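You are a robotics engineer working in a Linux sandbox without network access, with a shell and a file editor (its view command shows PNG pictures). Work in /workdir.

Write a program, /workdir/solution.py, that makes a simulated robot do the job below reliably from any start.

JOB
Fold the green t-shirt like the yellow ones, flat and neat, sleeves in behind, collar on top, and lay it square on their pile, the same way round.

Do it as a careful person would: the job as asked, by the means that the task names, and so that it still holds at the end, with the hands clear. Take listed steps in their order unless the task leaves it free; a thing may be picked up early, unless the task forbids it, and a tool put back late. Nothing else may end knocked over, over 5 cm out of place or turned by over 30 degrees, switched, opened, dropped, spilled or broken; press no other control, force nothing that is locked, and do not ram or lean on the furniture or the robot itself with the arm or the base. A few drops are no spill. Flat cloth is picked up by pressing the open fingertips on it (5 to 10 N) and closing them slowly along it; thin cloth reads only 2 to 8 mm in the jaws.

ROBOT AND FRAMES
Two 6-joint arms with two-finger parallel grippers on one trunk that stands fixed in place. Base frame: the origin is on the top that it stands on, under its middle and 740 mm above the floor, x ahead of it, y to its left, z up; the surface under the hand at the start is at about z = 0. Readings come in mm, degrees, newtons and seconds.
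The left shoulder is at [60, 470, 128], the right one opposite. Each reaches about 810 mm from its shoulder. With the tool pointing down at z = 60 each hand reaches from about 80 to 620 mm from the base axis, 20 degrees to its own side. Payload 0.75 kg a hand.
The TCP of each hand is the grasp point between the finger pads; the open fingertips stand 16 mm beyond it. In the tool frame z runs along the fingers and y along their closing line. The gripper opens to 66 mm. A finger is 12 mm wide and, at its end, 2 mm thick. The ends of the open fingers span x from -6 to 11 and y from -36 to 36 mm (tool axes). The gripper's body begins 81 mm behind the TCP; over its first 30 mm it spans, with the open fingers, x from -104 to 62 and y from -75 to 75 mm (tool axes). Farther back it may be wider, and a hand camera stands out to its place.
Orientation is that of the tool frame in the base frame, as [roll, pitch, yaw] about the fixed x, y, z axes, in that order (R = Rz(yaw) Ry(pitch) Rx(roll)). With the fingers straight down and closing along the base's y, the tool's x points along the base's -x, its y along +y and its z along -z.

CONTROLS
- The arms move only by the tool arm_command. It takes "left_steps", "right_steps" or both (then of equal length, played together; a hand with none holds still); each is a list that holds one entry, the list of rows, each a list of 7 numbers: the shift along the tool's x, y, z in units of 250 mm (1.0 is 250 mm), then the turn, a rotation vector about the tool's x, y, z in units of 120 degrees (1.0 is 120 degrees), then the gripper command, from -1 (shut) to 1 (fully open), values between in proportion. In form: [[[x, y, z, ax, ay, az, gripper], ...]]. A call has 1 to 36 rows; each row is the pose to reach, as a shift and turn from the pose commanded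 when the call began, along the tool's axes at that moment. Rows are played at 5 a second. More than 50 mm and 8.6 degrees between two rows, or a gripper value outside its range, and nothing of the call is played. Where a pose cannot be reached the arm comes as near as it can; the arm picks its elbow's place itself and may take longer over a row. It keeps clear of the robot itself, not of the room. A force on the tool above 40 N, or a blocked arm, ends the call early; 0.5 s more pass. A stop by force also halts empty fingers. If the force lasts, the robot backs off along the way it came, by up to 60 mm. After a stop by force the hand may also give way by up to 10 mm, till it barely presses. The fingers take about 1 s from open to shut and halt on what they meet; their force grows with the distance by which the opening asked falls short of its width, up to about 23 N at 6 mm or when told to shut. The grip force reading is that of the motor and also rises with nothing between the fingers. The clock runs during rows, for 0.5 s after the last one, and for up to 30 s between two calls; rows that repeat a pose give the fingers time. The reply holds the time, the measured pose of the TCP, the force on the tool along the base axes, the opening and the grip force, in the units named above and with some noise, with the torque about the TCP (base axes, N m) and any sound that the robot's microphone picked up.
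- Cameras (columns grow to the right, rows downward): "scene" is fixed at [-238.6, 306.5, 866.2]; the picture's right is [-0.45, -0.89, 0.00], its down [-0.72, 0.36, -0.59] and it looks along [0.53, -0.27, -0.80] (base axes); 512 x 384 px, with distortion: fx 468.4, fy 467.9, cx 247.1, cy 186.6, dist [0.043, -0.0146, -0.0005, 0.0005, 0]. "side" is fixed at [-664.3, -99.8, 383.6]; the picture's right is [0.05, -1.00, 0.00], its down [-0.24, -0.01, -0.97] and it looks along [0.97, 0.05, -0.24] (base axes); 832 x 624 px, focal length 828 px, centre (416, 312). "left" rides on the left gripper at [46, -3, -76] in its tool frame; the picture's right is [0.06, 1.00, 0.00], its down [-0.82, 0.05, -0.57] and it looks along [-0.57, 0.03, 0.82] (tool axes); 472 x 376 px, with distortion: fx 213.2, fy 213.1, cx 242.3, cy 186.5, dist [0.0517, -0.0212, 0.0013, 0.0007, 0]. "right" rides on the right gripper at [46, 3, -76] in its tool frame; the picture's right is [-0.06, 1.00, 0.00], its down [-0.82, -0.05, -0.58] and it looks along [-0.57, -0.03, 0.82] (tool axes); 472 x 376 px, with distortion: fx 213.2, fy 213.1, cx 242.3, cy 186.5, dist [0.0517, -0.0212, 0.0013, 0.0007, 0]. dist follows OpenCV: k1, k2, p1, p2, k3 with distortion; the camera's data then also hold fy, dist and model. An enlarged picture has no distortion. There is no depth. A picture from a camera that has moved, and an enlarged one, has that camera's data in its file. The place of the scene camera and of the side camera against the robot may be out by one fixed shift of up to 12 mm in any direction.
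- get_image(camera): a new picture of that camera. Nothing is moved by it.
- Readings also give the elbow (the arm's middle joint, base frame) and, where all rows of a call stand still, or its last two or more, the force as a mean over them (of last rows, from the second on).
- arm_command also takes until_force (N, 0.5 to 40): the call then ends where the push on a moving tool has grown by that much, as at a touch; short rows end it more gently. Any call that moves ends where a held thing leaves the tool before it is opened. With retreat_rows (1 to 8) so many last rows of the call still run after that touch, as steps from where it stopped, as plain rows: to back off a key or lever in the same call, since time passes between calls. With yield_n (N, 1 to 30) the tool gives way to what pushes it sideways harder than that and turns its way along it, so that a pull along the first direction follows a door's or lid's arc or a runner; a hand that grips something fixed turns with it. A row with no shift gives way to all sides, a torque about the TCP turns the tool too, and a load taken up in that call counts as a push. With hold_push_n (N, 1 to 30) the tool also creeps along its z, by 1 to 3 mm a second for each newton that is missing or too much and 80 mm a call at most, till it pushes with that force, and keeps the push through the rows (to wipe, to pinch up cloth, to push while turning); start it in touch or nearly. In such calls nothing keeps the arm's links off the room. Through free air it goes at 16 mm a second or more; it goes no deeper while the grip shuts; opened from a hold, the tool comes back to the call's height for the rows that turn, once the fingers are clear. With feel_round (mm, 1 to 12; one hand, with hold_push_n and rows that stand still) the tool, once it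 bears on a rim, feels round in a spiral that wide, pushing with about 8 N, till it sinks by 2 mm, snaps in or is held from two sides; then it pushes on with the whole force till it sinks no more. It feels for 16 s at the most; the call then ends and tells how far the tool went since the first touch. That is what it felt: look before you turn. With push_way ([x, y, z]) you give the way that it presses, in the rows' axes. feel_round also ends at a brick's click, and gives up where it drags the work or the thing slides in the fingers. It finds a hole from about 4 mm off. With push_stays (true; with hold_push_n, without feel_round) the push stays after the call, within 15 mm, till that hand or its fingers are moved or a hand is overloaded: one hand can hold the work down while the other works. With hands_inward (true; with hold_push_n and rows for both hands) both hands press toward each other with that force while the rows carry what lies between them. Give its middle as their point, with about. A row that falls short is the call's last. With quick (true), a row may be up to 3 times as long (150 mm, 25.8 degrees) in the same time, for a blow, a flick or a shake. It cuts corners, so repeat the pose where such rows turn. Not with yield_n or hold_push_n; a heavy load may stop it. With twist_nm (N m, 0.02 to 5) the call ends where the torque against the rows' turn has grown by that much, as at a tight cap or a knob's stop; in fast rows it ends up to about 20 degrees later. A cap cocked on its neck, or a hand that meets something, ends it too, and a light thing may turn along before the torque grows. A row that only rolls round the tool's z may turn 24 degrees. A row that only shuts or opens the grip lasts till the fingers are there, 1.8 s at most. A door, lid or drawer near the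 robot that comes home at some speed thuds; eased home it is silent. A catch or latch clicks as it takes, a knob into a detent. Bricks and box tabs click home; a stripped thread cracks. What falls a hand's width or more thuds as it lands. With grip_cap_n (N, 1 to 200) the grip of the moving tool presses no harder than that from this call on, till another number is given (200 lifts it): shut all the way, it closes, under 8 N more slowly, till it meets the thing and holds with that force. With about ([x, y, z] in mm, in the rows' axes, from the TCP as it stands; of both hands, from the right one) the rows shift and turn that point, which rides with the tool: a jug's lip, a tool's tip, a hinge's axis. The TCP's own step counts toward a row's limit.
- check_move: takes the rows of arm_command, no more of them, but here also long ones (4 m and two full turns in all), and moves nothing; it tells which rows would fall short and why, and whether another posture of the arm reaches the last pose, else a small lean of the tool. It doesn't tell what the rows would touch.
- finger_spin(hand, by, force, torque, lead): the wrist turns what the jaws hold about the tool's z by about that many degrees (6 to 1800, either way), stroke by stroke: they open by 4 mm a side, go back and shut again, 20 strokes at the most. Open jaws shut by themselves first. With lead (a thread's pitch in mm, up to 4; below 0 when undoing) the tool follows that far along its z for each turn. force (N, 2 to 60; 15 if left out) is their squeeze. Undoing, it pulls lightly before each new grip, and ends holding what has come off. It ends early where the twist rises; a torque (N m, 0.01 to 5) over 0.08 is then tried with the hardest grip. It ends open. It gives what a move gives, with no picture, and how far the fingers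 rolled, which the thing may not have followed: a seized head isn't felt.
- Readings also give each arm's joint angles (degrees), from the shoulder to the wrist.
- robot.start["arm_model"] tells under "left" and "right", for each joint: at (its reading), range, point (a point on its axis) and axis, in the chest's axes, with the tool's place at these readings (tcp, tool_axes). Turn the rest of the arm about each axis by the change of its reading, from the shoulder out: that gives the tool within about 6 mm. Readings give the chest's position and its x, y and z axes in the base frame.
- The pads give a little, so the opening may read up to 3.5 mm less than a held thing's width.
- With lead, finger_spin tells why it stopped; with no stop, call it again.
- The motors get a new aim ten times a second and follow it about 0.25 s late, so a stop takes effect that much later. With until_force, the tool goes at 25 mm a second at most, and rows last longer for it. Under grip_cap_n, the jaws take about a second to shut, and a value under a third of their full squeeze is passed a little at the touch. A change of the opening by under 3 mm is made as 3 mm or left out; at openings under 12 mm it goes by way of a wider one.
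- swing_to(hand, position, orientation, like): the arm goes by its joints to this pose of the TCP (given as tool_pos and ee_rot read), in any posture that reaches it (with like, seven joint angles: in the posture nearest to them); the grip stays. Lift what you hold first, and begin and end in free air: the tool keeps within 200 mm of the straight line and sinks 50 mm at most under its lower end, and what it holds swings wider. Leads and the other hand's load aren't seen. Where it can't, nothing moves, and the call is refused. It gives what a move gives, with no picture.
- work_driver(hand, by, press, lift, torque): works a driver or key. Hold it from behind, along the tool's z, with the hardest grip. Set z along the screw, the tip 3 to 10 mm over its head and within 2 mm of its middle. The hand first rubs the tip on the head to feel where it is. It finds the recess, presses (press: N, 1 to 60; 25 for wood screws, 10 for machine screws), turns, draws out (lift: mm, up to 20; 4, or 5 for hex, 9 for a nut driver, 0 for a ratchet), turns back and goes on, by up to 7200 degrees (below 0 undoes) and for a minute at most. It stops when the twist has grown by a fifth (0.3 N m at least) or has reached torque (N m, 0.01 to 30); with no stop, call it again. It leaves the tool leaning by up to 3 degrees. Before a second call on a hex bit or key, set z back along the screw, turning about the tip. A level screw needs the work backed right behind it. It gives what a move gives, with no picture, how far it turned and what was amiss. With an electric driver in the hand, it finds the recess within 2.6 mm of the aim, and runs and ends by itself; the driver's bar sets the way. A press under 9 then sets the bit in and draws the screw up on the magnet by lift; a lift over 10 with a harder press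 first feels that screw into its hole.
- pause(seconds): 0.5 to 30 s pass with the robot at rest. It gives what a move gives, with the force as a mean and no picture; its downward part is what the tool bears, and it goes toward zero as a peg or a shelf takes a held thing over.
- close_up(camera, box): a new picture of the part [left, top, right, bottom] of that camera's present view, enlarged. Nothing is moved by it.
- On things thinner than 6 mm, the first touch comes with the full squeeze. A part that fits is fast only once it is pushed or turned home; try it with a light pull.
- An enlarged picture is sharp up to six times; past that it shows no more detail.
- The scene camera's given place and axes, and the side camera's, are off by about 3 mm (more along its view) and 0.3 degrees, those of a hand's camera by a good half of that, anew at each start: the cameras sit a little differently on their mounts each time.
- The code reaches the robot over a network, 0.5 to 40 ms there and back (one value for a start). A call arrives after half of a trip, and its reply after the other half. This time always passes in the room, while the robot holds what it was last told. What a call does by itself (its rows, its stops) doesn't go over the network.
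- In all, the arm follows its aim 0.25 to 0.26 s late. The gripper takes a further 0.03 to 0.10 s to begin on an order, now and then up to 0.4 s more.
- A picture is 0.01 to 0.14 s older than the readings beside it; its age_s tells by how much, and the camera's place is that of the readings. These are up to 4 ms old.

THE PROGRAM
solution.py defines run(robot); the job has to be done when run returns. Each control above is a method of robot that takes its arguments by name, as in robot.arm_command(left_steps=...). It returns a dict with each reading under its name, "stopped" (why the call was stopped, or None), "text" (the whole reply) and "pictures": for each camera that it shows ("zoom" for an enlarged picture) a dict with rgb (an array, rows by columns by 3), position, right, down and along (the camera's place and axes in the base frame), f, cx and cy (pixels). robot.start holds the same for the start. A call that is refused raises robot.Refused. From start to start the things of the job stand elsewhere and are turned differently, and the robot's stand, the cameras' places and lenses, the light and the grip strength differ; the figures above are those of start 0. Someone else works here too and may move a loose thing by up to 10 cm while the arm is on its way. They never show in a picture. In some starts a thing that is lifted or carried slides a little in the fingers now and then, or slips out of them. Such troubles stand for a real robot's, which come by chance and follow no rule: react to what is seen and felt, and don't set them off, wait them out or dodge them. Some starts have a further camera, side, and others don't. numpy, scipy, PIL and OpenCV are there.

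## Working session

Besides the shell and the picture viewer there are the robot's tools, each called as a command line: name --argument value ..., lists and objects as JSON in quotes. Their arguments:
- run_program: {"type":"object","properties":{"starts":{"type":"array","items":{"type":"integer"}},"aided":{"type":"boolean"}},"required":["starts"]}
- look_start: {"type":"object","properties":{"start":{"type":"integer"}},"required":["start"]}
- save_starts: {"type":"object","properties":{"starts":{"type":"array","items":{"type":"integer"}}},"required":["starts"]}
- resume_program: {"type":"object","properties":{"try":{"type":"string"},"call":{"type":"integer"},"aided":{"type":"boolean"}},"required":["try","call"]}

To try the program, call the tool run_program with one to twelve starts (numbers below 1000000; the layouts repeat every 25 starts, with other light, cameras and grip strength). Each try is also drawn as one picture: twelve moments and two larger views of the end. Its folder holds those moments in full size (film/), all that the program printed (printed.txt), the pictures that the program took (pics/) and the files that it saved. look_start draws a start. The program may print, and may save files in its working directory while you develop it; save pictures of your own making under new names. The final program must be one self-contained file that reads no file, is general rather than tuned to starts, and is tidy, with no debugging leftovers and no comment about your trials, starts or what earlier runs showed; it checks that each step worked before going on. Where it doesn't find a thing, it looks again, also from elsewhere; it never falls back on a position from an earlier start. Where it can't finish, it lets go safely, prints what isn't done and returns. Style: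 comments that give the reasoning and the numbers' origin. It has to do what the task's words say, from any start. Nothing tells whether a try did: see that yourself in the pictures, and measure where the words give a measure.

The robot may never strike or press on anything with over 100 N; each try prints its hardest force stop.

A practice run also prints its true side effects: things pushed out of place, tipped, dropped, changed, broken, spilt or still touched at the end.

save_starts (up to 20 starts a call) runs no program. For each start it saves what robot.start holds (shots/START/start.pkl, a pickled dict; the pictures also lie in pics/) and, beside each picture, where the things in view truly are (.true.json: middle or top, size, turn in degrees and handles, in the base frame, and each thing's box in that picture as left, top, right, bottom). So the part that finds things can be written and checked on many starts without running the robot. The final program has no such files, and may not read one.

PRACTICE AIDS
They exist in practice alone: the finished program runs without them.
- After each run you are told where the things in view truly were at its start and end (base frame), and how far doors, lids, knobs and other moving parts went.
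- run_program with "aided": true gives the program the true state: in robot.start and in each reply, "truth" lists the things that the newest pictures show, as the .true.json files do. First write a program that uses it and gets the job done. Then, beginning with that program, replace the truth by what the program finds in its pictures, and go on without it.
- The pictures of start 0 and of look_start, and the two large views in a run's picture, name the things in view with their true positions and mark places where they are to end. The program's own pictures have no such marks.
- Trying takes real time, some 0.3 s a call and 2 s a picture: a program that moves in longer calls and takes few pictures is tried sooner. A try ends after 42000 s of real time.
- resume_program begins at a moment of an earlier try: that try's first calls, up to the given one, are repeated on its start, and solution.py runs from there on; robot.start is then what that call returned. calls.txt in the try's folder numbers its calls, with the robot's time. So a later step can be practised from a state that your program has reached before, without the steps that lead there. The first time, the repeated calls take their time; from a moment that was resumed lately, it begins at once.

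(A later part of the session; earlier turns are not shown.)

```bash
cd /workdir; cat src/f_room.py src/g_skills.py
```

```text
# ------------------------------------------------------------------ the room
# Balls (x, y, z, radius in the tool frame) that hold fingers, rail, camera, bracket and wrist.
BALLS = np.array([(0, 0, -8, 24), (0, 22, -48, 24), (0, -22, -48, 24), (0, 48, -100, 30),
                  (0, -48, -100, 30), (36, 0, -100, 32), (-40, 0, -100, 32), (-80, 0, -100, 28),
                  (0, 0, -150, 45), (0, 0, -200, 48)], float)
# The robot's mast leans back from a post at the origin. Radii and heights as the cameras show them.
MAST, MAST_SLOPE, POST, POST_TOP, BASKET_RIM = 28., .33, 48., 110., 72.
ARM_FOOT, TURRET, TURRET_TOP = 115., 65., 200.    # each arm stands on a plate and turns on a turret
# How far from its shoulder a hand gets: upright, to pinch, and leaning, to put cloth down.
REACH, LONG_REACH, NEAREST = 610., 700., 185.


def body(hand, q):
    """Middles and radii of the balls round a hand and its forearm at the joint angles q."""
    tcp, axes = forward(hand, q)
    wrist, along = tcp - HAND * axes[:, 2], (rot_z(q[0]) @ rot_y(q[1] + q[2]))[:, 2]
    forearm = wrist - np.outer((60, 120, 180, 240), along)
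    return np.vstack([tcp + BALLS[:, :3] @ axes.T, forearm]), np.r_[BALLS[:, 3], [42] * 4]


def gap_between(one, other):
    return (norm(one[0][:, None] - other[0]) - one[1][:, None] - other[1]).min()


class Room:
    """What the shirt and the hands must keep clear of: wall, basket, pile and the robot's feet."""

    def __init__(self, views):
        self.far, self.pile = far_edge(views), Pile(views)
        self.drab = fuse(views, drabness, BASKET_RIM)
        self.to_basket = np.full(self.drab.shape, 1000.)
        self.update(views)

    def update(self, views):
        """Find pile and basket anew, for they may have been moved, and map the free part of the table."""
        with contextlib.suppress(Setback):
            pile = Pile(views, self.pile)
            if pile.whole:
                self.pile = pile
        # At the rim's height, the foot of the wall shows up to 40 mm before the table's edge.
        ahead = ((MAP_X > 200) & (MAP_X < self.far - 45))[:, None] & (abs(MAP_Y) < 530)
        drab = cv2.GaussianBlur(fuse(views, drabness, BASKET_RIM, self.drab), (0, 0), 2)
        basket = largest((drab > 0) & ahead, 35)
        if basket.any():
            self.to_basket = signed_distance(basket)
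        table = plane(MAP_X, MAP_Y, 0)[..., :2]
        self.to_pile = signed_distance(filled(self.pile.outline()))
        # Dragged cloth takes the pile along, and the basket turns it over. Behind the post the table may end.
        self.free = np.min([self.to_basket - 15, self.to_pile - 5, self.far - table[..., 0], table[..., 0] + POST,
                            norm(table) - POST] + [norm(table - SHOULDER[h][:2]) - ARM_FOOT for h in HANDS], 0)

    def ground(self, xy, doubt):
        """Height of what the cloth lies on at this point; within doubt of the pile's edge, the table."""
        return self.pile.top if lookup(self.to_pile, [xy])[0] < -doubt else 0.

    def clearance(self, balls):
        """How far a body keeps off wall, basket and robot, and all but its fingers off pile and table."""
        middles, radii = balls
        xy, z = middles[:, :2], middles[:, 2]
        mast = np.hypot(xy[:, 0] + MAST_SLOPE * np.maximum(z - POST_TOP, 0), xy[:, 1]) - MAST
        solid = np.min([self.far + 12 - xy[:, 0], np.maximum(lookup(self.to_basket, xy), z - BASKET_RIM),
                        np.maximum(norm(xy) - POST, z - POST_TOP), mast]
                       + [np.maximum(norm(xy - SHOULDER[h][:2]) - TURRET, z - TURRET_TOP) for h in HANDS], 0)
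        below = np.minimum(np.maximum(lookup(self.to_pile, xy), z - self.pile.top), z)
        return min((solid - radii).min(), (below - radii)[3:].min())

    def access(self, hand, xy, reach=REACH):
        """By how many mm points on the table lie within the part where this hand can work."""
        out = norm(xy - SHOULDER[hand][:2])
        return np.min([reach - out, out - NEAREST, self.far - 50 - xy[..., 0], norm(xy) - POST - 25,
                       lookup(self.to_basket, xy) - 50], 0)

    def place(self, outline, visits, headings, curtain=None):
        """Origin and heading that give an outline the most room, with its visits in reach.

        A visit is a hand, a point in the outline's frame and that hand's reach there. The curtain
        (hand -> point) is where the cloth hangs down before it is laid, between mast and wall.
        """
        rim = along(np.vstack([outline, outline[:1]]), 30)
        cover = np.vstack([rim] + [rim.mean(0) + part * (rim[::2] - rim.mean(0)) for part in (.25, .6)])
        origins = plane(np.arange(90, self.far, 7.5), np.arange(-400, 400, 7.5), 0)[..., :2].reshape(-1, 2)
        options = []
        for turn in headings:
            margins = [lookup(self.free, origins[:, None] + placed(cover, 0, turn)).min(1)]
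            # Cloth may brush a thing but a hand must get there: its margins count double.
            margins += [2 * self.access(hand, origins + placed(point, 0, turn), reach)
                        for hand, point, reach in visits]
            if curtain:
                hanging = origins[:, None] + placed(along(list(curtain.values()), 30), 0, turn)
                margins.append(np.maximum(hanging[..., 0], abs(hanging[..., 1])).min(1) - POST)
                for hand, point in curtain.items():
                    top = origins + placed(point, 0, turn)
                    out = norm(top - SHOULDER[hand][:2])
                    margins += [2 * (LONG_REACH - out), 2 * (out - 120), 2 * (self.far - 25 - top[:, 0])]
            score = -special.logsumexp(-np.array(margins) / 10, axis=0)    # a soft minimum
            options.append((score.max(), turn, score.argmax()))
        _, turn, best = max(options)
        return Lie(origins[best].astype(float), turn)


# -------------------------------------------------------------------- skills
# Fingertips (x, y, z), yaw and lean of the right hand; the left one mirrors it. The tour shows
# wall and table from varied wrist angles, for the calibration. From the first lookout a hand sees
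# the table under it and, between its fingers, the middle; from the second it sees the middle whole.
TOUR = [(380, -170, 190, 45, 0), (330, -130, 160, 75, 20), (190, -210, 280, 140, 0),
        (190, -220, 290, 65, 0), (350, -300, 290, -5, 0), (340, -230, 300, 40, 0)]
LOOKOUTS = [(380, -300, 330, 90, 0), (380, -240, 350, 90, 22)]
# The leans to choose from for a hand that holds cloth; x is away from its shoulder.
LEANS = np.array([(0, 0)] + [size * unit(way) for size in range(15, 110, 15)
                             for way in range(0, 360, 30) if size <= 60 or unit(way)[0] > .4])
CLOTH = 4.       # thickness of the shirt lying flat, back and front together
PRESS = 5.       # at 400 mm from its shoulder an arm gives 1.5 N a mm, so this presses with about 8 N
JAWS = 30.       # opening for a pinch: it takes in a corner and little else
ROOMY = 25.      # a gap that leaves room for the arms' lag and for the cameras' error


def mirrored(hand, x, y, z, yaw, lean):
    return Pose((x, -y * SIDE[hand], z), -yaw * SIDE[hand], lean * unit(-yaw * SIDE[hand]))


def green_mask(views, height=CLOTH):
    """The map of the shirt. A hand that hides a part of it may cut it into patches, a hand's width apart."""
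    mask = largest(fuse(views, greenness, height) > 0, share=.1)
    demand(mask.sum() * CELL ** 2 > 50 ** 2, 'the green shirt is not in view')
    return mask & (signed_distance(largest(mask)) < 250)


def crowding(gap):
    """The cost of a gap: nothing where it is roomy, steeply more as it closes."""
    return (np.maximum(ROOMY - gap, 0) / 8) ** 2 + 10 * np.maximum(3 - gap, 0)


class Skills:
    """Looking, pinching, carrying and letting go."""

    def __init__(self, robot):
        self.robot, self.arms, self.errors = robot, Arms(robot), {}
        self.room, self.views = None, []

    def pictures(self, *cameras):
        views = []
        for camera in cameras:
            picture = self.robot.get_image(camera=camera)['pictures'][camera]
            views.append(View(camera, picture, self.arms.reading))
            if camera in self.errors:
                views[-1].correct(self.errors[camera])
        return views

    def enlarged(self, view, points):
        """An enlarged picture of these points, by a camera that still is where it took that view."""
        uv = view.pixels(points)
        box = np.r_[uv.min(0), uv.max(0)]
        if (box < 0).any() or (box[2:] > view.rgb.shape[1::-1]).any():
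            return []
        picture = self.robot.close_up(camera=view.camera, box=[int(edge) for edge in box])['pictures']['zoom']
        zoom = View(view.camera, picture, self.arms.reading)
        zoom.correct(self.errors[view.camera])
        return [zoom]

    def go(self, poses):
        """Take empty hands to poses: straight, or by a detour, or one after the other.

        The still row at the end lets the arms settle, for a picture is older than its readings.
        """
        now = {h: self.arms.pose[h] for h in poses}
        up = {h: p.moved(z=max(120 - p.tip[2], 0)) for h, p in now.items()}
        ahead = {h: p.but(tip=np.maximum(p.tip, (240, -np.inf, 200))) for h, p in now.items()}
        back = {h: p.moved(-110 * unit(azimuth(h, p.tip))) for h, p in up.items()}
        routes = [[up, poses], [up, ahead, poses], [back, poses]]
        routes += [[{h: via[h]} for h in order for via in (detour, poses)]
                   for detour in (up, ahead, back) for order in itertools.permutations(poses)]
        for route in routes:
            with contextlib.suppress(Blocked):
                return self.arms.move(*route, poses)
        raise Blocked('a hand finds no free way')

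    def view_from(self, poses):
        self.go(poses)
        return self.pictures(*poses)

    def get_bearings(self):
        """Calibrate the hands and their cameras, and find wall, basket and pile; if need be, from elsewhere."""
        for shift, rise in (((0, 0), 0), ((-30, 0), 40), ((20, 0), 20)):
            with contextlib.suppress(Setback):
                self.errors, views = {}, []
                for stop in TOUR + LOOKOUTS:
                    views += self.view_from({h: mirrored(h, *stop).moved(shift, rise) for h in HANDS})
                views += self.pictures('scene')
                # The wall stands about a finger's width behind the table's edge.
                self.errors, agreeing = calibrate(views, far_edge(views) + 15)
                demand(agreeing >= 100, 'the cameras do not agree with each other')
                self.room = self.arms.room = Room(views)
                self.arms.offsets = {h: self.errors[h][6:] for h in HANDS}
                return
        raise Setback('the table and the yellow pile could not be made out')

    def free_hands(self):
        return [h for h in HANDS if self.arms.pose[h].opening > 0]

    def rest(self, *hands):
        home = {h: mirrored(h, *LOOKOUTS[0]) for h in hands}
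        self.go({h: p for h, p in home.items() if norm(p.tip - self.arms.pose[h].tip) > 1})

    def survey(self):
        """Look at the table with the free hands."""
        hands = self.free_hands()
        self.rest(*hands)
        self.views = self.pictures('scene', *hands)
        self.views += self.view_from({h: mirrored(h, *LOOKOUTS[1]) for h in hands})

    def look_at(self, hand, xy, distance=330.):
        """A picture that has this point amid its clear band, as steep as the arm can make it."""
        yaw = azimuth(hand, xy)
        for lean in range(0, 60, 5):
            # The camera is 92 mm behind the fingertips and 46 mm beside them; the band
            # above the fingers has its middle 10 degrees ahead of the tool's axis.
            camera = at(xy, 0) - distance * tool_axes(yaw, (lean + 10) * unit(yaw))[:, 2]
            pose = Pose(camera + tool_axes(yaw, lean * unit(yaw)) @ (-46, 0, 92), yaw, lean * unit(yaw))
            if self.arms.joints_for(hand, pose, 0) is not None:
                with contextlib.suppress(Blocked):
                    return self.view_from({hand: pose})
        return []

    def postures(self, hand, tip, opening, yaw, roll=0.):
        """Poses in which to pinch at tip, as (cost, pose, body), best first.

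        The jaws should close across yaw. Leaning about their closing line keeps both tips on the
        cloth and adds reach; turning off yaw does too, and both make room for the other hand.
        The wrist must be able to roll on by so many degrees while it holds the cloth.
        """
        found, straight = [], azimuth(hand, tip)
        for turn, lean in itertools.product(range(-180, 180, 15), range(-30, 60, 10)):
            off, twist = wrap(turn, 180), wrap(yaw + turn - straight)
            if max(abs(twist), abs(twist + roll)) > 150 or abs(off) > 60:
                continue
            pose = Pose(tip, straight + twist, lean * unit(straight + twist), opening)
            joints = [self.arms.joints_for(hand, pose.moved(z=z), 0) for z in (20, -10)]
            if all(q is not None for q in joints):
                balls = body(hand, joints[1] + self.arms.offsets[hand])
                cost = (off / 20) ** 2 + (lean / 25) ** 2 + ((twist + roll / 2) / 100) ** 2
                cost += ((pose.yaw - self.arms.pose[hand].yaw) / 250) ** 2    # no half turn for a slight gain
                found.append((cost + crowding(self.room.clearance(balls) + 10), pose, balls))
        if not found:
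            raise Blocked(f'the {hand} hand cannot reach {np.round(tip)}')
        return sorted(found, key=lambda option: option[0])[:30]

    def aim(self, finders, jaws, height, doubt):
        """The best poses for the finders' points that keep the two hands clear of each other."""
        mask, options = green_mask(self.views, height), {h: [(0, None, self.arms.body(h))] for h in HANDS}
        for hand, find in finders.items():
            point, *turns = find(mask)
            options[hand] = self.postures(hand, at(point, self.room.ground(point, doubt)), jaws, *turns)
        pair = min(itertools.product(*options.values()),
                   key=lambda p: p[0][0] + p[1][0] + crowding(gap_between(p[0][2], p[1][2])))
        return {h: option[1] for h, option in zip(HANDS, pair) if h in finders}

    def pinch(self, finders, jaws=JAWS, height=CLOTH, press=PRESS, least=0.):
        """Pinch the cloth, so that at least that thickness of it is in the jaws.

        A finder (one for each hand) gives a point and a yaw, and maybe a roll, from the shirt's map.
        """
        for harder, doubt in ((0, 0), (2.5, 15), (5, 15)):
            # A last look from close by sharpens the aim, and shows if the shirt was moved meanwhile.
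            planned = self.aim(finders, jaws, height, doubt)
            self.views += self.view_from({h: p.moved(-1.8 * p.lean, 130, opening=OPEN)
                                          for h, p in planned.items()})
            self.nip(self.aim(finders, jaws, height, doubt), press + harder)
            finders = {h: find for h, find in finders.items()
                       if not self.arms.holds(h) or self.arms.width(h) < least}
            if not finders:
                return
            self.release(*finders)
            self.survey()
        raise Setback('the cloth could not be pinched')

    def nip(self, poses, press):
        """Press the open fingertips on the cloth, shut them along it and lift it a little."""
        arms = self.arms
        arms.move({h: p.moved(z=55) for h, p in poses.items()},
                  {'step': 20, **{h: p.moved(z=16) for h, p in poses.items()}})
        # Friction holds each hand some millimetres off its aim, and will do so again on the way down.
        lags = {h: np.clip(arms.tip(h) - arms.pose[h].tip, (-8, -8, -2), (8, 8, 14)) for h in poses}
        poses = {h: p.but(tip=p.tip - lags[h]) for h, p in poses.items()}
        arms.move({'step': 9, **poses})
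        # A longer arm is softer; a short one already presses enough where it has touched.
        give = {h: np.interp(norm((p.tip - SHOULDER[h])[:2]), (250, 400, 800), (0, 1, 2)) for h, p in poses.items()}
        poses = {h: p.but(tip=at(p.tip, arms.tip(h)[2] - lags[h][2] - press * give[h])) for h, p in poses.items()}
        shut = {h: p.but(opening=0) for h, p in poses.items()}
        legs = [poses, shut, shut]
        for _ in range(3):
            try:
                return arms.move(*legs, {'step': 15, **{h: p.moved(z=40) for h, p in shut.items()}})
            except Setback as stop:
                if 'passed its limit' in str(stop):    # go on from where that hand has eased off to
                    shut.update({h: p.but(tip=arms.tip(h) - (0, 0, 2)) for h, p in shut.items() if h in str(stop)})
                    legs = [shut, shut]
                elif 'left the tool' in str(stop):    # so it seems when a pleat gives way between the jaws
                    legs = [shut] * (len(legs) > 1)
                else:
                    raise

    def leanings(self, hand, pose, wish):
        """The leans with which a hand reaches a pose: the poses, their costs and their bodies."""
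        found = []
        for lean in placed(LEANS, 0, azimuth(hand, pose.tip)):
            q = self.arms.joints_for(hand, pose.but(lean=lean), 0)
            if q is not None:
                balls = body(hand, q + self.arms.offsets[hand])
                cost = (norm(lean - wish) / (20 if any(wish) else 35)) ** 2 + (q[3] / 70) ** 2
                cost += crowding(self.room.clearance(balls))
                found.append((pose.but(lean=lean), cost, balls))
        if not found:
            raise Blocked(f'the {hand} hand cannot reach {pose.tip.round()}')
        return list(zip(*found))

    def path_through(self, stations):
        """Poses at most 150 mm apart through the stations. The jaws turn as the cloth does."""
        def facing(tips):
            return heading(tips[L] - tips[R]) if len(tips) == 2 else azimuth(*next(iter(tips.items())))

        path = [{h: self.arms.pose[h] for h in stations[0]}]
        for station in stations:
            start = {h: p.tip for h, p in path[-1].items()}
            count = 1 + int(max(norm(station[h] - start[h]) for h in start) / 150)
            for part in np.arange(1, count + 1) / count:
                tips = {h: start[h] + part * (station[h] - start[h]) for h in start}
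                turn = wrap(facing(tips) - facing({h: p.tip for h, p in path[-1].items()}))
                # The wrist rolls 175 degrees either way; leaning may use up the last 35 of them.
                path.append({h: p.but(tip=tips[h], yaw=np.clip(p.yaw + turn, azimuth(h, tips[h]) - 140,
                                                               azimuth(h, tips[h]) + 140))
                             for h, p in path[-1].items()})
        return path[1:]

    def guide(self, *stations, step=40., lean=(0, 0)):
        """Take the held cloth through stations (hand -> fingertips), and check that it is still held.

        Each hand in turn gets the smooth run of leans that is nearest to lean and clear of the other hand.
        """
        hands, path = list(stations[0]), self.path_through(stations)
        options = {h: [self.leanings(h, poses[h], lean) for poses in path] for h in hands}
        bodies = {h: [None if h in hands else self.arms.body(h)] * len(path) for h in HANDS}
        for hand in hands + hands[:-1]:
            total, leans, came_from = np.zeros(1), [self.arms.pose[hand].lean], []
            for (poses, costs, balls), other in zip(options[hand], bodies[OTHER[hand]]):
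                before, leans = leans, np.array([p.lean for p in poses])
                steps = total + (norm(leans[:, None] - before) / 22) ** 2
                came_from.append(steps.argmin(1))
                total = steps.min(1) + costs + [crowding(gap_between(b, other)) if other else 0 for b in balls]
            best = total.argmin()
            for n in reversed(range(len(path))):
                path[n][hand], _, bodies[hand][n] = (column[best] for column in options[hand][n])
                best = came_from[n][best]
        self.arms.move(*path, step=step)
        for hand in hands:
            if not self.arms.holds(hand):
                raise Setback(f'the {hand} hand has lost the cloth')

    def steer(self, *stations, **manner):
        """Like guide, but make up for what the hands now lag in height and, both alike, along their line."""
        arms = self.arms
        lags = {h: np.clip(arms.tip(h) - arms.pose[h].tip, -15, 15) for h in HANDS}
        line = at(unit(heading(arms.pose[L].tip - arms.pose[R].tip)), 0)
        lags = {h: (0, 0, lags[h][2]) + line * (line @ (lags[L] + lags[R])) / 2 for h in HANDS}
        self.guide(*({h: station[h] - lags[h] for h in HANDS} for station in stations), **manner)

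    def carry(self, aims):
        """Take both hands up to the aims, rising first so that the cloth is not dragged over things.

        They turn about their middle, and keep the cloth as taut all the way as it is to be there.
        """
        now, stations = {h: self.arms.pose[h].tip for h in HANDS}, []
        middles = np.array([(tips[L] + tips[R])[:2] / 2 for tips in (now, aims)])
        spans = np.array([(tips[L] - tips[R])[:2] for tips in (now, aims)])
        turn = wrap(heading(spans[1]) - heading(spans[0]))
        for part, rise in ((.1, .35), (.35, .75), (.7, .95), (1, 1)):
            middle = middles[0] + part * (middles[1] - middles[0])
            z = {h: now[h][2] + rise * (aims[h] - now[h])[2] for h in HANDS}
            half = unit(heading(spans[0]) + part * turn) * np.sqrt(norm(spans[1]) ** 2 - (z[L] - z[R]) ** 2) / 2
            stations.append({h: at(middle + SIDE[h] * half, z[h]) for h in HANDS})
        self.guide(*stations, step=45)

    def release(self, *hands):
        """Make up for the way that friction has cost, open, and rise slowly so that the cloth drops off."""
        arms = self.arms
        lags = {h: np.clip(arms.pose[h].tip - arms.tip(h), -8, 8)[:2] for h in hands}
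        if len(hands) == 2:    # what the taut cloth holds them back by is no lag
            across = unit(heading(arms.pose[L].tip - arms.pose[R].tip))
            lags = {h: lags[h] - across * (across @ (lags[h] - lags[OTHER[h]])) / 2 for h in hands}
        there = {h: arms.pose[h].moved(lags[h]) for h in hands}
        opened = {h: p.but(opening=max(JAWS, p.opening)) for h, p in there.items()}
        arms.move(there, opened, {'step': 20, **{h: p.moved(-.7 * p.lean, 40) for h, p in opened.items()}})

    def pat(self, hand, tip, yaw):
        """Press the nearly shut fingers down toward tip, till they push with 12 N, and raise them again."""
        pose = self.postures(hand, tip, 4., yaw)[0][1]
        self.go({hand: pose.moved(z=75)})
        with contextlib.suppress(Setback):
            self.arms.move({hand: pose}, step=12, until_force=12)
        self.arms.move({hand: pose.moved(z=85)}, step=30)
```

```bash
cd /workdir; cat src/h_shirt.py; sed -n 1,190p src/i_job.py
```

```text
# ----------------------------------------------------------------- the shirt
# Its own frame: a runs from the hem to the collar, b to the left of that. The left half of its
# outline was measured on the shirt lying flat.
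HEM, ARMPIT, CUFF, SLEEVE = np.array([(0., 156.), (250., 156.), (238., 197.), (312., 247.)])
SEAM, COLLAR_TIP, NAPE = np.array([(380., 152.), (423., 52.), (411., 20.)])
MIRROR = np.array([1, -1])
INSET = 14.    # an edge or corner is pinched this far in
# Stretches of the outline by which the shirt is recognised. Each has the cloth on its right.
HEM_RIM = np.array([(120, -HEM[1]), HEM * MIRROR, HEM, (120, HEM[1])])
NECK_RIM = np.array([(400, 105), COLLAR_TIP, NAPE, NAPE * MIRROR, COLLAR_TIP * MIRROR, (400, -105)])
COLLAR_RIM = np.array([(414, 72), *NECK_RIM[1:-1], (414, -72)])
SLEEVE_RIM = np.vstack([CUFF, SLEEVE, SEAM, NECK_RIM[1:-1]])
FITS = 4.8    # mm; a rim that is there is missed by less on average, the best other place by more
PLAIN = .2    # see neckline(): the front's seam scores 0.3 and more, the back 0.17 at most


def other_side(rim):
    return rim[::-1] * MIRROR


def probes(rim):
    """Points 5 mm outside and inside of a rim, and their signed distances from the cloth's edge."""
    points = along(rim)
    ahead = np.diff(np.vstack([points, rim[-1]]), axis=0)
    outward = placed(ahead / norm(ahead)[:, None], 0, 90)
    return np.vstack([points + 5 * outward, points - 5 * outward]), np.repeat((5, -5), len(points))


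class Match(Lie):
    """The lie, near a given one, that puts a rim on the mask's outline; miss is its mean miss in mm."""

    def __init__(self, mask, rim, near):
        distance, (points, expected) = signed_distance(mask), probes(rim)
        middle = points.mean(0)

        def misses(x):
            return lookup(distance, placed(points - middle, x[:2], x[2] / 2)) - expected

        x = np.r_[near.world(middle), near.turn * 2]    # a degree moves the rim by about 2 mm
        for scale in (15, 3):
            x = optimize.least_squares(misses, x, loss='cauchy', f_scale=scale, diff_step=1e-3).x
        super().__init__(placed(-middle, x[:2], x[2] / 2), wrap(x[2] / 2))
        self.rim, self.miss = rim, np.minimum(abs(misses(x)), 20).mean()

    def again(self, mask):
        """The same rim in a newer map; the shirt may have been moved a little, but not rumpled."""
        now = Match(mask, self.rim, self)
        demand(now.miss < max(self.miss, FITS) + 2, 'the shirt no longer lies as it did')
        return now


def recognise(mask, rims, turns):
    """The best match of one of these rims at about one of these headings, or None if none fits."""
    distance, outline, options = signed_distance(mask), outline_of(mask), []
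    for rim in rims:
        (points, expected), anchor = probes(rim), rim[len(rim) // 2]
        for turn in turns:
            found = lookup(distance, outline[:, None] + placed(points[::3] - anchor, 0, turn))
            miss = np.minimum(abs(found - expected[::3]), 20).mean(1)
            options.append((miss.min(), rim, Lie(outline[miss.argmin()] - placed(anchor, 0, turn), turn)))
    options.sort(key=lambda option: option[0])
    match = min((Match(mask, rim, lie) for _, rim, lie in options[:4]), key=lambda match: match.miss)
    return match if match.miss < FITS else None


def corner_toward(direction, near, radius):
    """A finder for the cloth's outermost corner toward a heading, within radius of a point."""
    def find(mask):
        points, outline = spots(mask), outline_of(mask)
        close = outline[norm(outline - near) < radius]
        demand(len(close) > 7, 'a corner of the shirt is not where it should be')
        reach = close @ unit(direction)
        tip = close[(reach > reach.max() - CELL) & (norm(close - close[reach.argmax()]) < 12)].mean(0)
        outward = heading(tip - points[norm(points - tip) < 30].mean(0))
        return tip - INSET * unit(outward), outward
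    return find


def sleeve_tip(neck, side):
    """A finder for the tip of the left (side 1) or the right sleeve, which need not lie quite flat."""
    return corner_toward(neck.turn + 75 * side, neck.world(SLEEVE * (1, side)), 110)


def edges(mask, lie, stations):
    """The least and the greatest b of the cloth at each of these values of a."""
    across = np.arange(-300., 300)
    on = lookup(np.float32(mask), lie.world(plane(stations, across, 0)[..., :2])) > .5
    return across[on.argmax(1)], across[::-1][on[:, ::-1].argmax(1)]


def ends(mask, lie, stations):
    """The least and the greatest a of the cloth at each of these values of b."""
    return edges(mask, Lie(lie.origin, lie.turn - 90), -np.asarray(stations, float))


def neckline(view, lie, height):
    """How plainly the front's neckline shows in an enlarged view.

    Its seam is a thin dark U, 45 to 70 mm deep; the back has only a shallow band. U-shaped arcs of
    all such sizes are tried, and the darkest is compared with an average one.
    """
    grid = plane(np.arange(320., 440, .5), np.arange(-100., 100, .5), height)
    grid[..., :2] = lie.world(grid[..., :2])
    rgb, seen = view.sample(grid)
    light = cv2.GaussianBlur(np.log(rgb[..., 1] + 10), (0, 0), 1.2)
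    dark = cv2.morphologyEx(light, cv2.MORPH_BLACKHAT, cv2.getStructuringElement(cv2.MORPH_ELLIPSE, (15, 15)))
    dark = cv2.dilate(dark * seen, np.ones((5, 5), np.uint8))
    across = np.sin(np.linspace(-1.1, 1.1, 25))
    low, middle, half, power = (values.reshape(-1, 1) for values in np.meshgrid(
        np.arange(350, 382, 2), np.arange(-16, 17, 2), np.arange(38, 56, 3), (2, 2.6, 3.4)))
    a, b = low + 55 * abs(across) ** power, middle + half * across
    darkness = np.median(dark[np.int32(2 * (a - 320)), np.int32(2 * (b + 100))], axis=1)
    return darkness.max() - np.median(darkness)


# ------------------------------------------------------------------- the job
# This cloth is limp: whatever lies outside the line between the two hands flops over, and a fold
# that hangs free swings open. So each hold lays open what the next one needs: one corner, two far
# corners, the sleeves, the waist. The last hold folds both sides in, right on top of the pile.
HIGH = 545.       # the shirt hangs free from any of its points
STRETCH = 12.     # friction keeps two hands about this much closer than they are told to be
DIAGONAL = norm(SLEEVE - HEM * MIRROR) - 2 * INSET + STRETCH
WAIST = 202.      # folded here, the shirt is as long as the yellow ones and its hem ends under its shoulders
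ROUND = 6.        # length that the round of a fold takes up on each of its sides
SIDE_FOLD = 100.  # half the yellow shirts' width, and the round
DOUBLED = 8.      # thickness of the shirt folded in half
ALL_PLIES = 4.5   # jaws read about 6 mm on both halves, and under 4 mm on the upper one alone
# The hands' way over the pile for the side folds, as (b, height above its top). The right sleeve's
# tip hangs 347 mm below the hands and lands first. The right side is laid out on a slant, till
# well beyond the pile's edge, for the stiff crease buckles if it is not drawn flat. Then the hands
# turn back and lay the middle on it; the left side, hanging behind, slips under on its own. At the
# end the crest of the fold stands 20 mm beyond the fingertips.
SIDES_WAY = [(100, 405), (72, 362), (-112, 200), (-75, 172), (10, 78), (76, 26)]
NEAT, STRAY = 21., 13.    # the 25 and 15 mm that are allowed, less what the cameras may be off by
PATIENCE = 1000.          # seconds after which no further step is begun
FRESH_START = 400.        # seconds that it may take to do it all again


def waist_edge(mask, hem, side):
    """The point at the waist of a side's edge, or None if that edge does not lie open up to there."""
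    # The cloth shears easily, so each side is measured from its own end of the hem.
    across = np.arange(-120., 121, 10)
    corner = np.polyval(np.polyfit(across, np.clip(ends(mask, hem, across)[0], -25, 25), 1), side * HEM[1])
    widths = side * edges(mask, hem, corner + np.arange(WAIST - 70, WAIST + 1, 10))[side > 0]
    if abs(widths - HEM[1]).max() > 28:
        return None
    return np.array([corner + WAIST, side * np.median(widths[-3:])])


def crease(mask, half, b):
    """a of the half fold, so far left of the shirt's middle."""
    return np.median(ends(mask, half, b + np.arange(-20, 21, 10))[0])


class Folder(Skills):
    """The steps of the job. Each ends in a state that it or the next one checks, or raises Setback."""

    def take_corner(self, avoid):
        """Pinch the corner that sticks out farthest, but none of those to avoid; gives the hand that has it."""
        mask = largest(green_mask(self.views))
        outline, middle = outline_of(mask), spots(mask).mean(0)
        within = {h: self.room.access(h, outline) > -15 for h in HANDS}
        out = norm(outline - middle) * (within[L] | within[R])
        for point in avoid:
            out[norm(outline - point) < 150] *= .1
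        while out.any():
            hand, corner = L if within[L][out.argmax()] else R, outline[out.argmax()]
            with contextlib.suppress(Blocked):
                self.rest(OTHER[hand])
                self.pinch({hand: corner_toward(heading(corner - middle), corner, 35)})
                return hand
            out[norm(outline - corner) < 50] = 0
        raise Setback('the shirt is out of reach')

    def hoist(self, hand, xy):
        """Let the shirt hang from one hand above this point."""
        tip = self.arms.pose[hand].tip
        self.guide({hand: at(tip, 130)}, {hand: np.maximum(tip, (170, -np.inf, 330))}, {hand: at(xy, HIGH)}, step=48)

    def swap_hands(self, half):
        """Give a sleeve to the other hand by way of the table: laid out anew, the shirt shows its other face."""
        self.pinch({R: sleeve_tip(half, -1)})
        lie = self.room.place(np.array([(-260, -120), (20, -60), (20, 60), (-260, 120)]),
                              [(h, (0, 0), REACH - 40) for h in HANDS] + [(R, (-150, 0), 590)], range(45, 136, 15))
        self.hoist(R, lie.world((-150, 0)))
        self.guide({R: at(lie.world((-150, 0)), 150)}, {R: at(lie.origin, 15)}, step=35)
        self.release(R)
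        self.survey()
        self.pinch({L: corner_toward(lie.turn, lie.origin, 60)})
        return L

    def trail(self, hand):
        """Let the shirt hang from one hand, then draw its lowest end out on the table."""
        lie = self.room.place(np.array([(-40, -70), (220, -70), (220, 70), (-40, 70)]),
                              [(hand, (0, 0), 590), (OTHER[hand], (0, 0), REACH), (hand, (330, 0), REACH)],
                              SIDE[hand] * np.arange(90, 151, 15))
        self.hoist(hand, lie.world((-20, 0)))
        self.guide({hand: at(lie.world((330, 0)), 260)}, step=35)
        return lie

    def take_far_corners(self, hand):
        """From a hold with one hand to two far-apart corners in both.

        Wherever a shirt is held, a corner hangs lowest; from a corner, it is an opposite one.
        """
        for _ in range(3):
            lie = self.trail(hand)
            self.survey()
            # To the scene camera, the part that still hangs would seem to lie beyond the lowest end.
            self.views = [view for view in self.views if view.camera in HANDS]
            self.views += self.look_at(OTHER[hand], lie.origin)
            self.pinch({OTHER[hand]: corner_toward(lie.turn + 180, lie.origin, 260)})
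            # A dragged cloth that rises to a hand is longer than its span by 0.7 of that rise.
            held = self.arms.pose[hand].tip
            if norm((held - self.arms.pose[OTHER[hand]].tip)[:2]) + .7 * held[2] > DIAGONAL - 60:
                return
            self.guide({hand: at(held, 60)})
            self.release(hand)
            self.rest(hand)
            hand = OTHER[hand]
        raise Setback('no two corners of the shirt were found')

    def lay(self, span, start, end, depth, outline, visits, headings):
        """Let the shirt hang that deep between the hands, and lay it down as they go from start to end.

        These count along the frame of outline (its left half) and visits; see Room.place.
        """
        first, last = ({h: np.array([a, SIDE[h] * span / 2]) for h in HANDS} for a in (start, end))
        visits = visits + [(h, last[h], LONG_REACH) for h in HANDS]
        lie = self.room.place(np.vstack([outline, other_side(np.array(outline))]), visits, headings, first)
        self.carry({h: at(lie.world(first[h]), depth + 45) for h in HANDS})
        self.guide({h: at(lie.world(last[h]), 15) for h in HANDS}, step=35)
        self.release(*HANDS)
        return lie

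    def shake_out(self, hand):
        """Begin anew from a hold with one hand.

        Laid down by two far corners, the shirt lies doubled, with its shoulders or its hem open.
        """
        self.take_far_corners(hand)
        visits = [(h, (-300, 100 * SIDE[h]), REACH) for h in HANDS]    # where the free sleeve comes to lie
        self.lay(DIAGONAL, -405, 0, 340, [(10, 250), (-230, 170), (-335, 130)], visits, range(-30, 31, 5))

    def lay_by_sleeves(self, neck):
        """From the sleeves' tips the body hangs smooth, so hem and waist come to lie open."""
        facing = 1 if unit(neck.turn)[0] > 0 else -1
        self.pinch({h: sleeve_tip(neck, facing * SIDE[h]) for h in HANDS})
        visits = [(h, (WAIST - SLEEVE[0], SIDE[h] * (HEM[1] - INSET)), REACH) for h in HANDS]
        self.lay(DIAGONAL, -405, 0, 340, [(10, 250), (-70, 200), (-80, 165), (-315, 165)], visits, range(-30, 31, 5))

    def fold_in_half(self, hem):
        """Lift the shirt by both edges at its waist, and lay it down with the lower half behind."""
        def finder(side):
            def find(mask):
                now = hem.again(mask)
                edge = waist_edge(mask, now, side)
                demand(edge is not None, 'the waist does not lie open')
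                return now.world(edge - (0, side * INSET)), now.turn + 90
            return find

        self.pinch({h: finder(SIDE[h]) for h in HANDS})
        span = np.clip(norm(self.arms.pose[L].tip - self.arms.pose[R].tip), 284, 299) + STRETCH + 8
        depth = COLLAR_TIP[0] - WAIST + INSET
        # Turned to the left, the shirt has most room, and the arms need not cross for the side folds.
        visits = [(R, (WAIST, SIDE_FOLD), REACH + 20), (L, (SEAM[0], SIDE_FOLD), REACH + 20)]
        lie = self.lay(span, WAIST + depth + 30, WAIST, depth,
                       [(435, 60), (385, 170), (312, 235), (245, 190), (WAIST - 10, 160)], visits, range(0, 61, 5))
        self.look_over(lie.world((310, 0)))
        half = Match(green_mask(self.views, DOUBLED), NECK_RIM, lie)
        demand(half.miss < FITS, 'the shoulders did not come to lie flat')
        return half

    def shows_front(self, half):
        """Whether the front's neckline shows in an enlarged view, if not at once then from close by."""
        patch = np.array([at(half.world((a, b)), DOUBLED) for a in (320, 435) for b in (-85, 85)])
        views = list({view.camera: view for view in self.views if view.camera in HANDS}.values())
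        for hand in (None, L, R):
            if hand:
                self.rest(OTHER[hand])
                views = self.look_at(hand, patch.mean(0), 300)
            if any(neckline(zoom, half, DOUBLED) > PLAIN for view in views for zoom in self.enlarged(view, patch)):
                return True
        return False

    def check_half(self, half):
        """The crease must run square, and so that the hem neither sticks out nor falls far short."""
        mask = green_mask(self.views, DOUBLED)
        creases = [crease(mask, half, side * SIDE_FOLD) for side in (-1, 1)]
        demand(abs(creases[0] - creases[1]) < 16 and all(-18 < a + ROUND - WAIST < 12 for a in creases),
               'the halves do not lie square on each other')
        demand(half.own(spots(mask))[:, 0].max() < COLLAR_TIP[0] + STRAY, 'the hem sticks out beyond the collar')

    def take_fold_line(self, half):
        """Pinch both halves on the line of the left fold; gives each hand's a from the packet's middle."""
        held, pile = {}, self.room.pile

        def finder(hand):
            def find(mask):
                now = half.again(mask)
                near = crease(mask, now, SIDE_FOLD)
                # Out of sight, the hem ends at twice the crease's a; the far hand has to catch it too.
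                a = near + INSET if hand == R else min(2 * near - 2 * INSET, SEAM[0])
```

```bash
cd /workdir; sed -n 190,360p src/i_job.py; cat dev/hooks.py dev/b21.py
```

```text
                a = near + INSET if hand == R else min(2 * near - 2 * INSET, SEAM[0])
                held[hand] = a - (near + COLLAR_TIP[0]) / 2
                point, goal = now.world((a, SIDE_FOLD)), pile.world((held[hand], 0))
                return point, now.turn, wrap(pile.turn - now.turn - azimuth(hand, goal) + azimuth(hand, point))
            return find

        # Wide jaws and a firm press gather the lower half along with the upper one.
        self.pinch({h: finder(h) for h in HANDS}, 52., DOUBLED, 1.5 * PRESS, ALL_PLIES)
        return {h: held[h] + SIDE[h] * STRETCH / 2 for h in HANDS}

    def fold_onto_pile(self, half):
        """Fold both sides and sleeves in behind, in one move that ends on the pile; see SIDES_WAY."""
        self.room.update(self.look_at_pile())
        pile, held = self.room.pile, self.take_fold_line(half)

        def station(b, z, short=0):
            """The left hand may stop short of b, at the limp far end; the hands stay as far apart."""
            across = {L: max(b, SIDES_WAY[2][0] + short), R: b}
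            span = held[L] - held[R]
            closer = (span - np.sqrt(span ** 2 - (across[L] - b) ** 2)) / 2
            return {h: at(pile.world((held[h] - SIDE[h] * closer, across[h])), pile.top + z) for h in HANDS}

        self.carry(station(*SIDES_WAY[0]))
        self.guide(station(*SIDES_WAY[1]), step=25)
        for short in range(0, 100, 6):
            with contextlib.suppress(Blocked):
                part = short / (SIDES_WAY[1][0] - SIDES_WAY[2][0])
                limit = np.multiply(part, SIDES_WAY[1]) + np.multiply(1 - part, SIDES_WAY[2])
                self.steer(station(*limit), station(*SIDES_WAY[2], short), step=28)
                break
        else:
            raise Blocked('the pile is out of reach')
        # Fingers that point into the packet lay the pinched fold down flat.
        self.steer(*(station(*point, short + 6) for point in SIDES_WAY[3:]), step=26, lean=60 * unit(pile.turn - 90))
        self.release(*HANDS)
        # Where the right fold crosses the crease, the cloth stands up in a roll until it is pressed.
        self.rest(L)
        self.pat(R, at(pile.world((25 - FOLDED[0] / 2, 22 - FOLDED[1] / 2)), pile.top + 8), pile.turn)

    def look_at_pile(self):
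        """Views of the pile from above, and from the scene camera."""
        pile = self.room.pile
        self.rest(L)
        views = [view for end in (-1, 1)
                 for view in self.look_at(R, pile.origin + end * 50 * unit(azimuth(R, pile.origin)), 400)]
        self.rest(R)
        return views + self.pictures('scene')

    def flaws(self):
        """What is amiss with the packet on the pile, by the measures of a neat fold."""
        pile, self.views = self.room.pile, self.look_at_pile()
        above = [view for view in self.views if view.camera in HANDS]
        mask = largest(green_mask(above, pile.top + 18))
        right, left = edges(mask, pile, np.arange(25 - FOLDED[0] / 2, FOLDED[0] / 2 - 45, 10))
        near = ends(mask, pile, np.arange(25 - FOLDED[1] / 2, FOLDED[1] / 2 - 25, 10))[0]
        a, b = pile.own(spots(mask)).T
        collar = Match(mask, COLLAR_RIM, Lie(pile.world((a.max() - COLLAR_TIP[0], 0)), pile.turn))
        tips = pile.own(collar.world(COLLAR_TIP * (1, 0)))
        yellow = largest(fuse(above, yellowness, pile.top) > 0, 7)
        found = {
            'its edges are off those of the pile': abs(np.r_[
                left - FOLDED[1] / 2, right + FOLDED[1] / 2, near + FOLDED[0] / 2, tips[0] - FOLDED[0] / 2
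            ]).max() > NEAT or (signed_distance(mask)[yellow] > NEAT + 15).any(),
            'its size is not that of the yellow ones': max(
                abs(np.median(left - right) - FOLDED[1]), abs(tips[0] - np.median(near) - FOLDED[0])) > NEAT,
            'something sticks out': max(b.max() - np.median(left), np.median(right) - b.min(),
                                        np.median(near) - a.min(), a.max() - tips[0]) > STRAY,
            'its collar does not show in the middle': collar.miss > FITS or abs(tips[1] - np.median(left + right) / 2) > NEAT}
        return [flaw for flaw, there in found.items() if there]

    def look_over(self, xy=None):
        """Survey the table, and look at the shirt from above: from aside, a bulge seems to lie beyond it."""
        self.survey()
        self.room.update(self.views)
        if xy is None:
            xy = spots(largest(green_mask(self.views))).mean(0)
        hand = L if xy[1] > -50 else R
        self.rest(OTHER[hand])
        self.views += self.look_at(hand, xy, 350)

    def spread(self, avoid, by_sleeves):
        """Work the shirt, from however it lies, till its hem and waist lie open; gives the hem's match."""
        while self.time_left() > 0:
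            self.look_over()
            mask = green_mask(self.views)
            hem = recognise(mask, [HEM_RIM], range(-55, 56, 5))
            if hem and all(waist_edge(mask, hem, side) is not None for side in (-1, 1)):
                return hem
            neck = not by_sleeves and recognise(mask, [SLEEVE_RIM, other_side(SLEEVE_RIM)], range(0, 360, 5))
            by_sleeves = bool(neck)
            try:
                if neck:
                    self.lay_by_sleeves(neck)
                else:
                    self.shake_out(self.take_corner(avoid))
                # Should this not have worked, the same two corners would give the same result again.
                avoid = [self.arms.pose[h].tip[:2] for h in HANDS]
            except Setback as setback:
                self.recover(setback)
        raise Setback('the shirt could not be spread out')

    def time_left(self):
        return PATIENCE - self.arms.reading['time']

    def recover(self, setback):
        """Put whatever is held down on the free table, and take the hands away."""
        print(f'Setback: {setback}')
        arms = self.arms
        shut = [h for h in HANDS if arms.pose[h].opening == 0]
        lifted = [h for h in shut if arms.holds(h) and arms.pose[h].tip[2] > 110]
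        with contextlib.suppress(Setback):
            if len(lifted) == 2:
                self.guide({h: at(arms.pose[h].tip, 90) for h in HANDS})
                lifted = []
        with contextlib.suppress(Setback):
            self.release(*(h for h in shut if h not in lifted[:1]))
        with contextlib.suppress(Setback):
            self.rest(*self.free_hands())
        for hand in lifted[:1]:
            with contextlib.suppress(Setback):
                spot = self.room.place(np.array([(-150, -150), (150, -150), (150, 150), (-150, 150)]),
                                       [(h, (0, 0), 580) for h in HANDS], [0]).origin
                self.guide({hand: at(spot, 400)}, {hand: at(spot, 70)})
            with contextlib.suppress(Setback):
                self.release(hand)
                self.rest(hand)

    def work(self):
        """Fold and stack the shirt, anew if need be. Gives what is not done, or None."""
        undone = 'the shirt is not folded'
        for _ in range(20):    # a bound for setbacks that take no time
            try:
                half = self.fold_in_half(self.spread([], False))
                if not self.shows_front(half):
                    self.shake_out(self.swap_hands(half))
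                    continue
                self.check_half(half)
                self.fold_onto_pile(half)
                flaws = self.flaws()
                if not flaws:
                    return None
                if self.time_left() < FRESH_START:
                    return 'the shirt lies folded on the pile, but ' + ' and '.join(flaws)
                raise Setback(' and '.join(flaws))
            except Setback as setback:
                self.recover(setback)
                if self.time_left() <= 0:
                    break
        return undone


def run(robot):
    folder = Folder(robot)
    try:
        folder.get_bearings()
        undone = folder.work()
    except Setback as setback:
        undone = f'the shirt is not folded: {setback}'
    print(f'Not done: {undone}.' if undone else 'The shirt lies folded on the pile.')
# ---- development hooks
import pickle, time, os, re, functools
np.set_printoptions(precision=0, suppress=True, linewidth=250)
LOG = open('log.txt', 'w'); T0 = time.time(); DEV = {'robot': None, 'n': 0, 'truth': None, 'depth': 0, 'folder': None}
_m = re.search(r'start(\d+)', os.getcwd()); START = int(_m.group(1)) if _m else 0
def log(*a): print(*a, file=LOG, flush=True)
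def now(): return DEV['folder'].arms.reading['time'] if DEV['folder'] else 0
def note_truth(r):
    for t in r.get('truth') or []:
        if 'green' in t['name']: DEV['truth'] = t
        elif 'yellow' in t['name'] and t['centre'][2] > 25: DEV['pile'] = t
def tstr():
    t = DEV['truth']
    return '' if not t else f"corners {np.round(t['own_corners']).astype(int).tolist()} neck {np.round(t['neck']).astype(int).tolist()} open {t.get('lies_open')} top {t.get('top_z')}"
class Spy:
    def __init__(s, robot): s.r = robot; s.start = robot.start; s.Refused = robot.Refused; s.calls = 0
    def arm_command(s, **k):
        if time.time() - T0 > CAP: raise TimeUp
        k.update(EXTRA); t = time.time(); r = s.r.arm_command(**k); s.calls += 1
        A = DEV['folder'].arms; MOVES.append(dict(cmd=dict(A.commanded), steps=k, reading={q: v for q, v in r.items() if q not in ('pictures', 'truth')}, stack=list(STACK))); pickle.dump(MOVES, open('moves.pkl', 'wb'))
        n = len(next(v for q, v in k.items() if q.endswith('steps'))[0])
        log('  ' * DEV['depth'] + f"#{s.calls} t={r['time']:.1f} rows {n} real {time.time() - t:.0f}", *(f"{h[0]} {np.round(r[h + '_tool_pos'])} w {r[h + '_gripper_width']} g {r[h + '_grip_force']} Fz {r[h + '_ft_force'][2]:.0f}" for h in HANDS if h + '_steps' in k), r['stopped'] or '')
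        s.last = k; return r
    def get_image(s, camera):
        r = s.r.get_image(camera=camera); s.calls += 1; note_truth(r); return r
    def close_up(s, **k):
        s.calls += 1; return s.r.close_up(**k)
EXTRA = {}; CAP = 8000; MOVES = []; SIDE_CAM = None
class TimeUp(Exception): pass
def dump(tag, **k):
    f = DEV['folder']; DEV['n'] += 1
    pickle.dump(dict(tag=tag, t=now(), truth=DEV['truth'], pile=DEV.get('pile'), views=[dict(vars(v)) for v in f.views], **k), open(f"d{DEV['n']:03d}_{tag}.pkl", 'wb'))
def snap(tag):
    f = DEV['folder']; DEV['n'] += 1
    ims = [f.robot.get_image(camera=c)['pictures'][c]['rgb'] for c in ('scene', 'side') if c in f.robot.start['pictures'] or SIDE_CAM]
    ims = [cv2.resize(i, (i.shape[1] * 624 // i.shape[0], 624)) for i in ims]
    cv2.imwrite(f"s{DEV['n']:03d}_{tag}.jpg", np.hstack(ims)[..., ::-1]); log('  ' * DEV['depth'] + f"SNAP {DEV['n']} {tag}", tstr())
STACK = []
def plain(v):
    if isinstance(v, Lie): return ('lie', v.origin, v.turn, getattr(v, 'rim', None), {k: getattr(v, k) for k in ('length', 'width', 'stray', 'miss') if hasattr(v, k)})
    if isinstance(v, (tuple, list)): return [plain(x) for x in v]
    if isinstance(v, np.ndarray) and v.size > 12: return v
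    return v
def brief(v):
    if isinstance(v, Pile): return f'Pile({np.round(v.origin)},{v.turn:.1f},{v.whole} top{v.top:.0f})'
    if isinstance(v, Lie): return f'Lie({np.round(v.origin)},{v.turn:.1f},m{getattr(v, "miss", 0):.1f})'
    if isinstance(v, Pose): return f'P({np.round(v.tip)},y{v.yaw:.0f},l{np.round(v.lean)})'
    if isinstance(v, dict): return '{' + ','.join(f'{k}:{brief(x)}' for k, x in v.items()) + '}'
    if isinstance(v, (tuple, list)): return '(' + ','.join(brief(x) for x in v) + ')'
    if isinstance(v, np.ndarray): return str(np.round(v)) if v.size <= 12 else f'area {v.sum() * CELL ** 2:.0f}' if v.dtype == bool else f'abs50/90/max {np.percentile(abs(v), (50, 90, 100))}'
    if isinstance(v, (float, np.floating)): return f'{v:.1f}'
    return 'fn' if callable(v) else type(v).__name__ if isinstance(v, View) else str(v)
STAGES = {'take_far_corners', 'lay_by_sleeves', 'fold_in_half', 'swap_hands', 'check_half', 'fold_onto_pile', 'flaws', 'recover'}
def save_state(name, args):
    f = DEV['folder']; A = f.arms
    if not hasattr(f, 'robot'): return
    room = dict(vars(f.room)); room['pile'] = dict(vars(f.room.pile))
    pickle.dump(dict(stage=name, t=now(), args=plain(args), errors=f.errors, room=room, views=[dict(vars(v)) for v in f.views], commanded=A.commanded, offsets=A.offsets,
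                     pose={h: vars(p) for h, p in A.pose.items()}, reading={k: v for k, v in A.reading.items() if k != 'pictures'}), open(f'state{f.robot.calls:03d}_{name}.pkl', 'wb'))
def trace(cls, name, dumps=False):
    fn = getattr(cls, name)
    @functools.wraps(fn)
    def wrapped(self, *a, **k):
        if isinstance(self, Skills): DEV['folder'] = self
        if name in STAGES: save_state(name, [x for x in a if not isinstance(x, Exception)])
        log('  ' * DEV['depth'] + f'> {name}', brief(a), f't={now():.0f} real={time.time() - T0:.0f}'); DEV['depth'] += 1; STACK.append(name); out = None
        try:
            out = fn(self, *a, **k); return out
        except Setback as e:
            if not getattr(e, 'seen', 0): e.seen = 1; log('  ' * DEV['depth'] + 'SETBACK', e)
            raise
        finally:
            DEV['depth'] -= 1; STACK.pop()
            if out is not None: log('  ' * DEV['depth'] + f'< {name}', brief(out))
            if dumps: dump(name, out=plain(out), args=[plain(x) for x in a if isinstance(x, (Lie, np.ndarray))], poses={h: vars(p) for h, p in DEV['folder'].arms.pose.items()})
    setattr(cls, name, wrapped)
for _n, _f in list(vars(Folder).items()):
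    if callable(_f) and not _n.startswith('_'): _n == 'time_left' or trace(Folder, _n, _n in ('look_over', 'fold_in_half', 'flaws', 'take_fold_line'))
for _n in ('get_bearings', 'pinch', 'nip', 'release', 'guide', 'carry', 'pat'): trace(Skills, _n, _n in ('get_bearings', 'pinch'))
_move = Arms.move
def _snapping_move(self, *legs, **k):
    try: return _move(self, *legs, **k)
    finally:
        if STACK and STACK[-1] in SNAP_IN or STACK and STACK[-1] == 'nip' and any(self.pose[h].opening == 0 and h in legs[-1] for h in HANDS) and 'step' in legs[-1]: snap([s for s in STACK if s not in ('guide', 'lay', 'pinch', 'hoist')][-1]); log('  ' * DEV['depth'] + 'POSES', brief(self.pose), 'TIPS', *(np.round(self.tip(h)) for h in HANDS))
Arms.move = _snapping_move
SNAP_IN = {'guide', 'release'}
def watch(name, show):
    fn = globals()[name]
    def wrapped(*a, **k):
        out = fn(*a, **k); log('  ' * DEV['depth'] + '= ' + name, show(a, out)); return out
    globals()[name] = wrapped
def _neck(a, out):
    DEV['n'] += 1; pickle.dump(dict(view=dict(vars(a[0])), lie=plain(a[1]), out=out, truth=DEV['truth']), open(f"n{DEV['n']:03d}_neck.pkl", 'wb')); return f'{out:.3f} {a[0].camera}'
watch('neckline', _neck); watch('crease', lambda a, o: f'b {a[2]} a {o:.0f}'); watch('waist_edge', lambda a, o: f'{a[2]} {brief(o)}')
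watch('recognise', lambda a, o: f'{len(a[1])} {brief(o)}')
_update = Room.update
def _logged_update(self, views):
    _update(self, views); log('  ' * DEV['depth'] + 'ROOM', brief(self.pile), 'basket', np.round(spots(self.to_basket < 0).mean(0)) if (self.to_basket < 0).any() else None, (DEV.get('pile') or {}).get('centre'), (DEV.get('pile') or {}).get('yaw'))
Room.update = _logged_update
_flaws = Folder.flaws
def _zooming_flaws(self):
    out = _flaws(self); pile = self.room.pile; DEV['n'] += 1
    box = np.array([at(pile.origin + (p - pile.origin) * 1.35, z) for p in pile.outline() for z in (0, 90)])
    for cam in ('scene', 'side'):
            v = self.pictures(cam)[0]; uv = v.pixels(box); b = np.clip(np.r_[uv.min(0), uv.max(0)], 0, np.tile(v.rgb.shape[1::-1], 2))
            cv2.imwrite(f"zoom_{DEV['n']:03d}_{cam}.jpg", self.robot.close_up(camera=cam, box=[int(e) for e in b])['pictures']['zoom']['rgb'][..., ::-1])
    log('FLAWS', out); return out
Folder.flaws = _zooming_flaws
_run = run
def run(robot):
    note_truth(robot.start); variant()
    try: _run(Spy(robot))
    except TimeUp: log('TIME UP')
    snap('end'); f = DEV['folder']; log('PILE', vars(f.room.pile), DEV.get('pile')); log('END', now(), time.time() - T0, DEV['truth'])
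def variant(): pass

def unplain(v):
    if isinstance(v, tuple) and v and v[0] == 'lie':
        m = Match.__new__(Match) if v[3] is not None else Lie.__new__(Lie)
        vars(m).update(origin=v[1], turn=v[2], rim=v[3], **v[4]); return m
    return [unplain(x) for x in v] if isinstance(v, list) else v
def restore(robot, path):
    s = pickle.load(open(path, 'rb')); make = lambda cls, d: (lambda o: (vars(o).update(d), o)[1])(cls.__new__(cls))
    room = make(Room, {**s['room'], 'pile': make(Pile, s['room']['pile'])})
    arms = make(Arms, dict(robot=robot, reading=s['reading'], offsets=s['offsets'], room=room, commanded=s['commanded'], pose={h: Pose(**p) for h, p in s['pose'].items()}))
    DEV['folder'] = make(Folder, dict(robot=robot, arms=arms, errors=s['errors'], room=room, views=[make(View, v) for v in s['views']]))
    return DEV['folder'], unplain(s['args'])
# ---- batch variant: log the checks, but go on where they are only marginal; stop after the first packet
CAP = 7600; FRESH_START = 5000
_front, _check = Folder.shows_front, Folder.check_half
def _true_front(self, half):
    seen = _front(self, half); t = DEV['truth']
    if not t: return seen
    true = half.own(np.array(t['own_corners'][3][:2]))[1] > 0; log('FRONT seen', seen, 'true', true); return true
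def _lax_check(self, half):
    try: _check(self, half)
    except Setback as e:
        mask = green_mask(self.views, DOUBLED); c = [crease(mask, half, s * SIDE_FOLD) for s in (-1, 1)]; log('LAX', e, c, half.own(spots(mask))[:, 0].max())
        if abs(c[0] - c[1]) > 32 or not all(170 < a < 222 for a in c): raise
Folder.shows_front, Folder.check_half = _true_front, _lax_check
```

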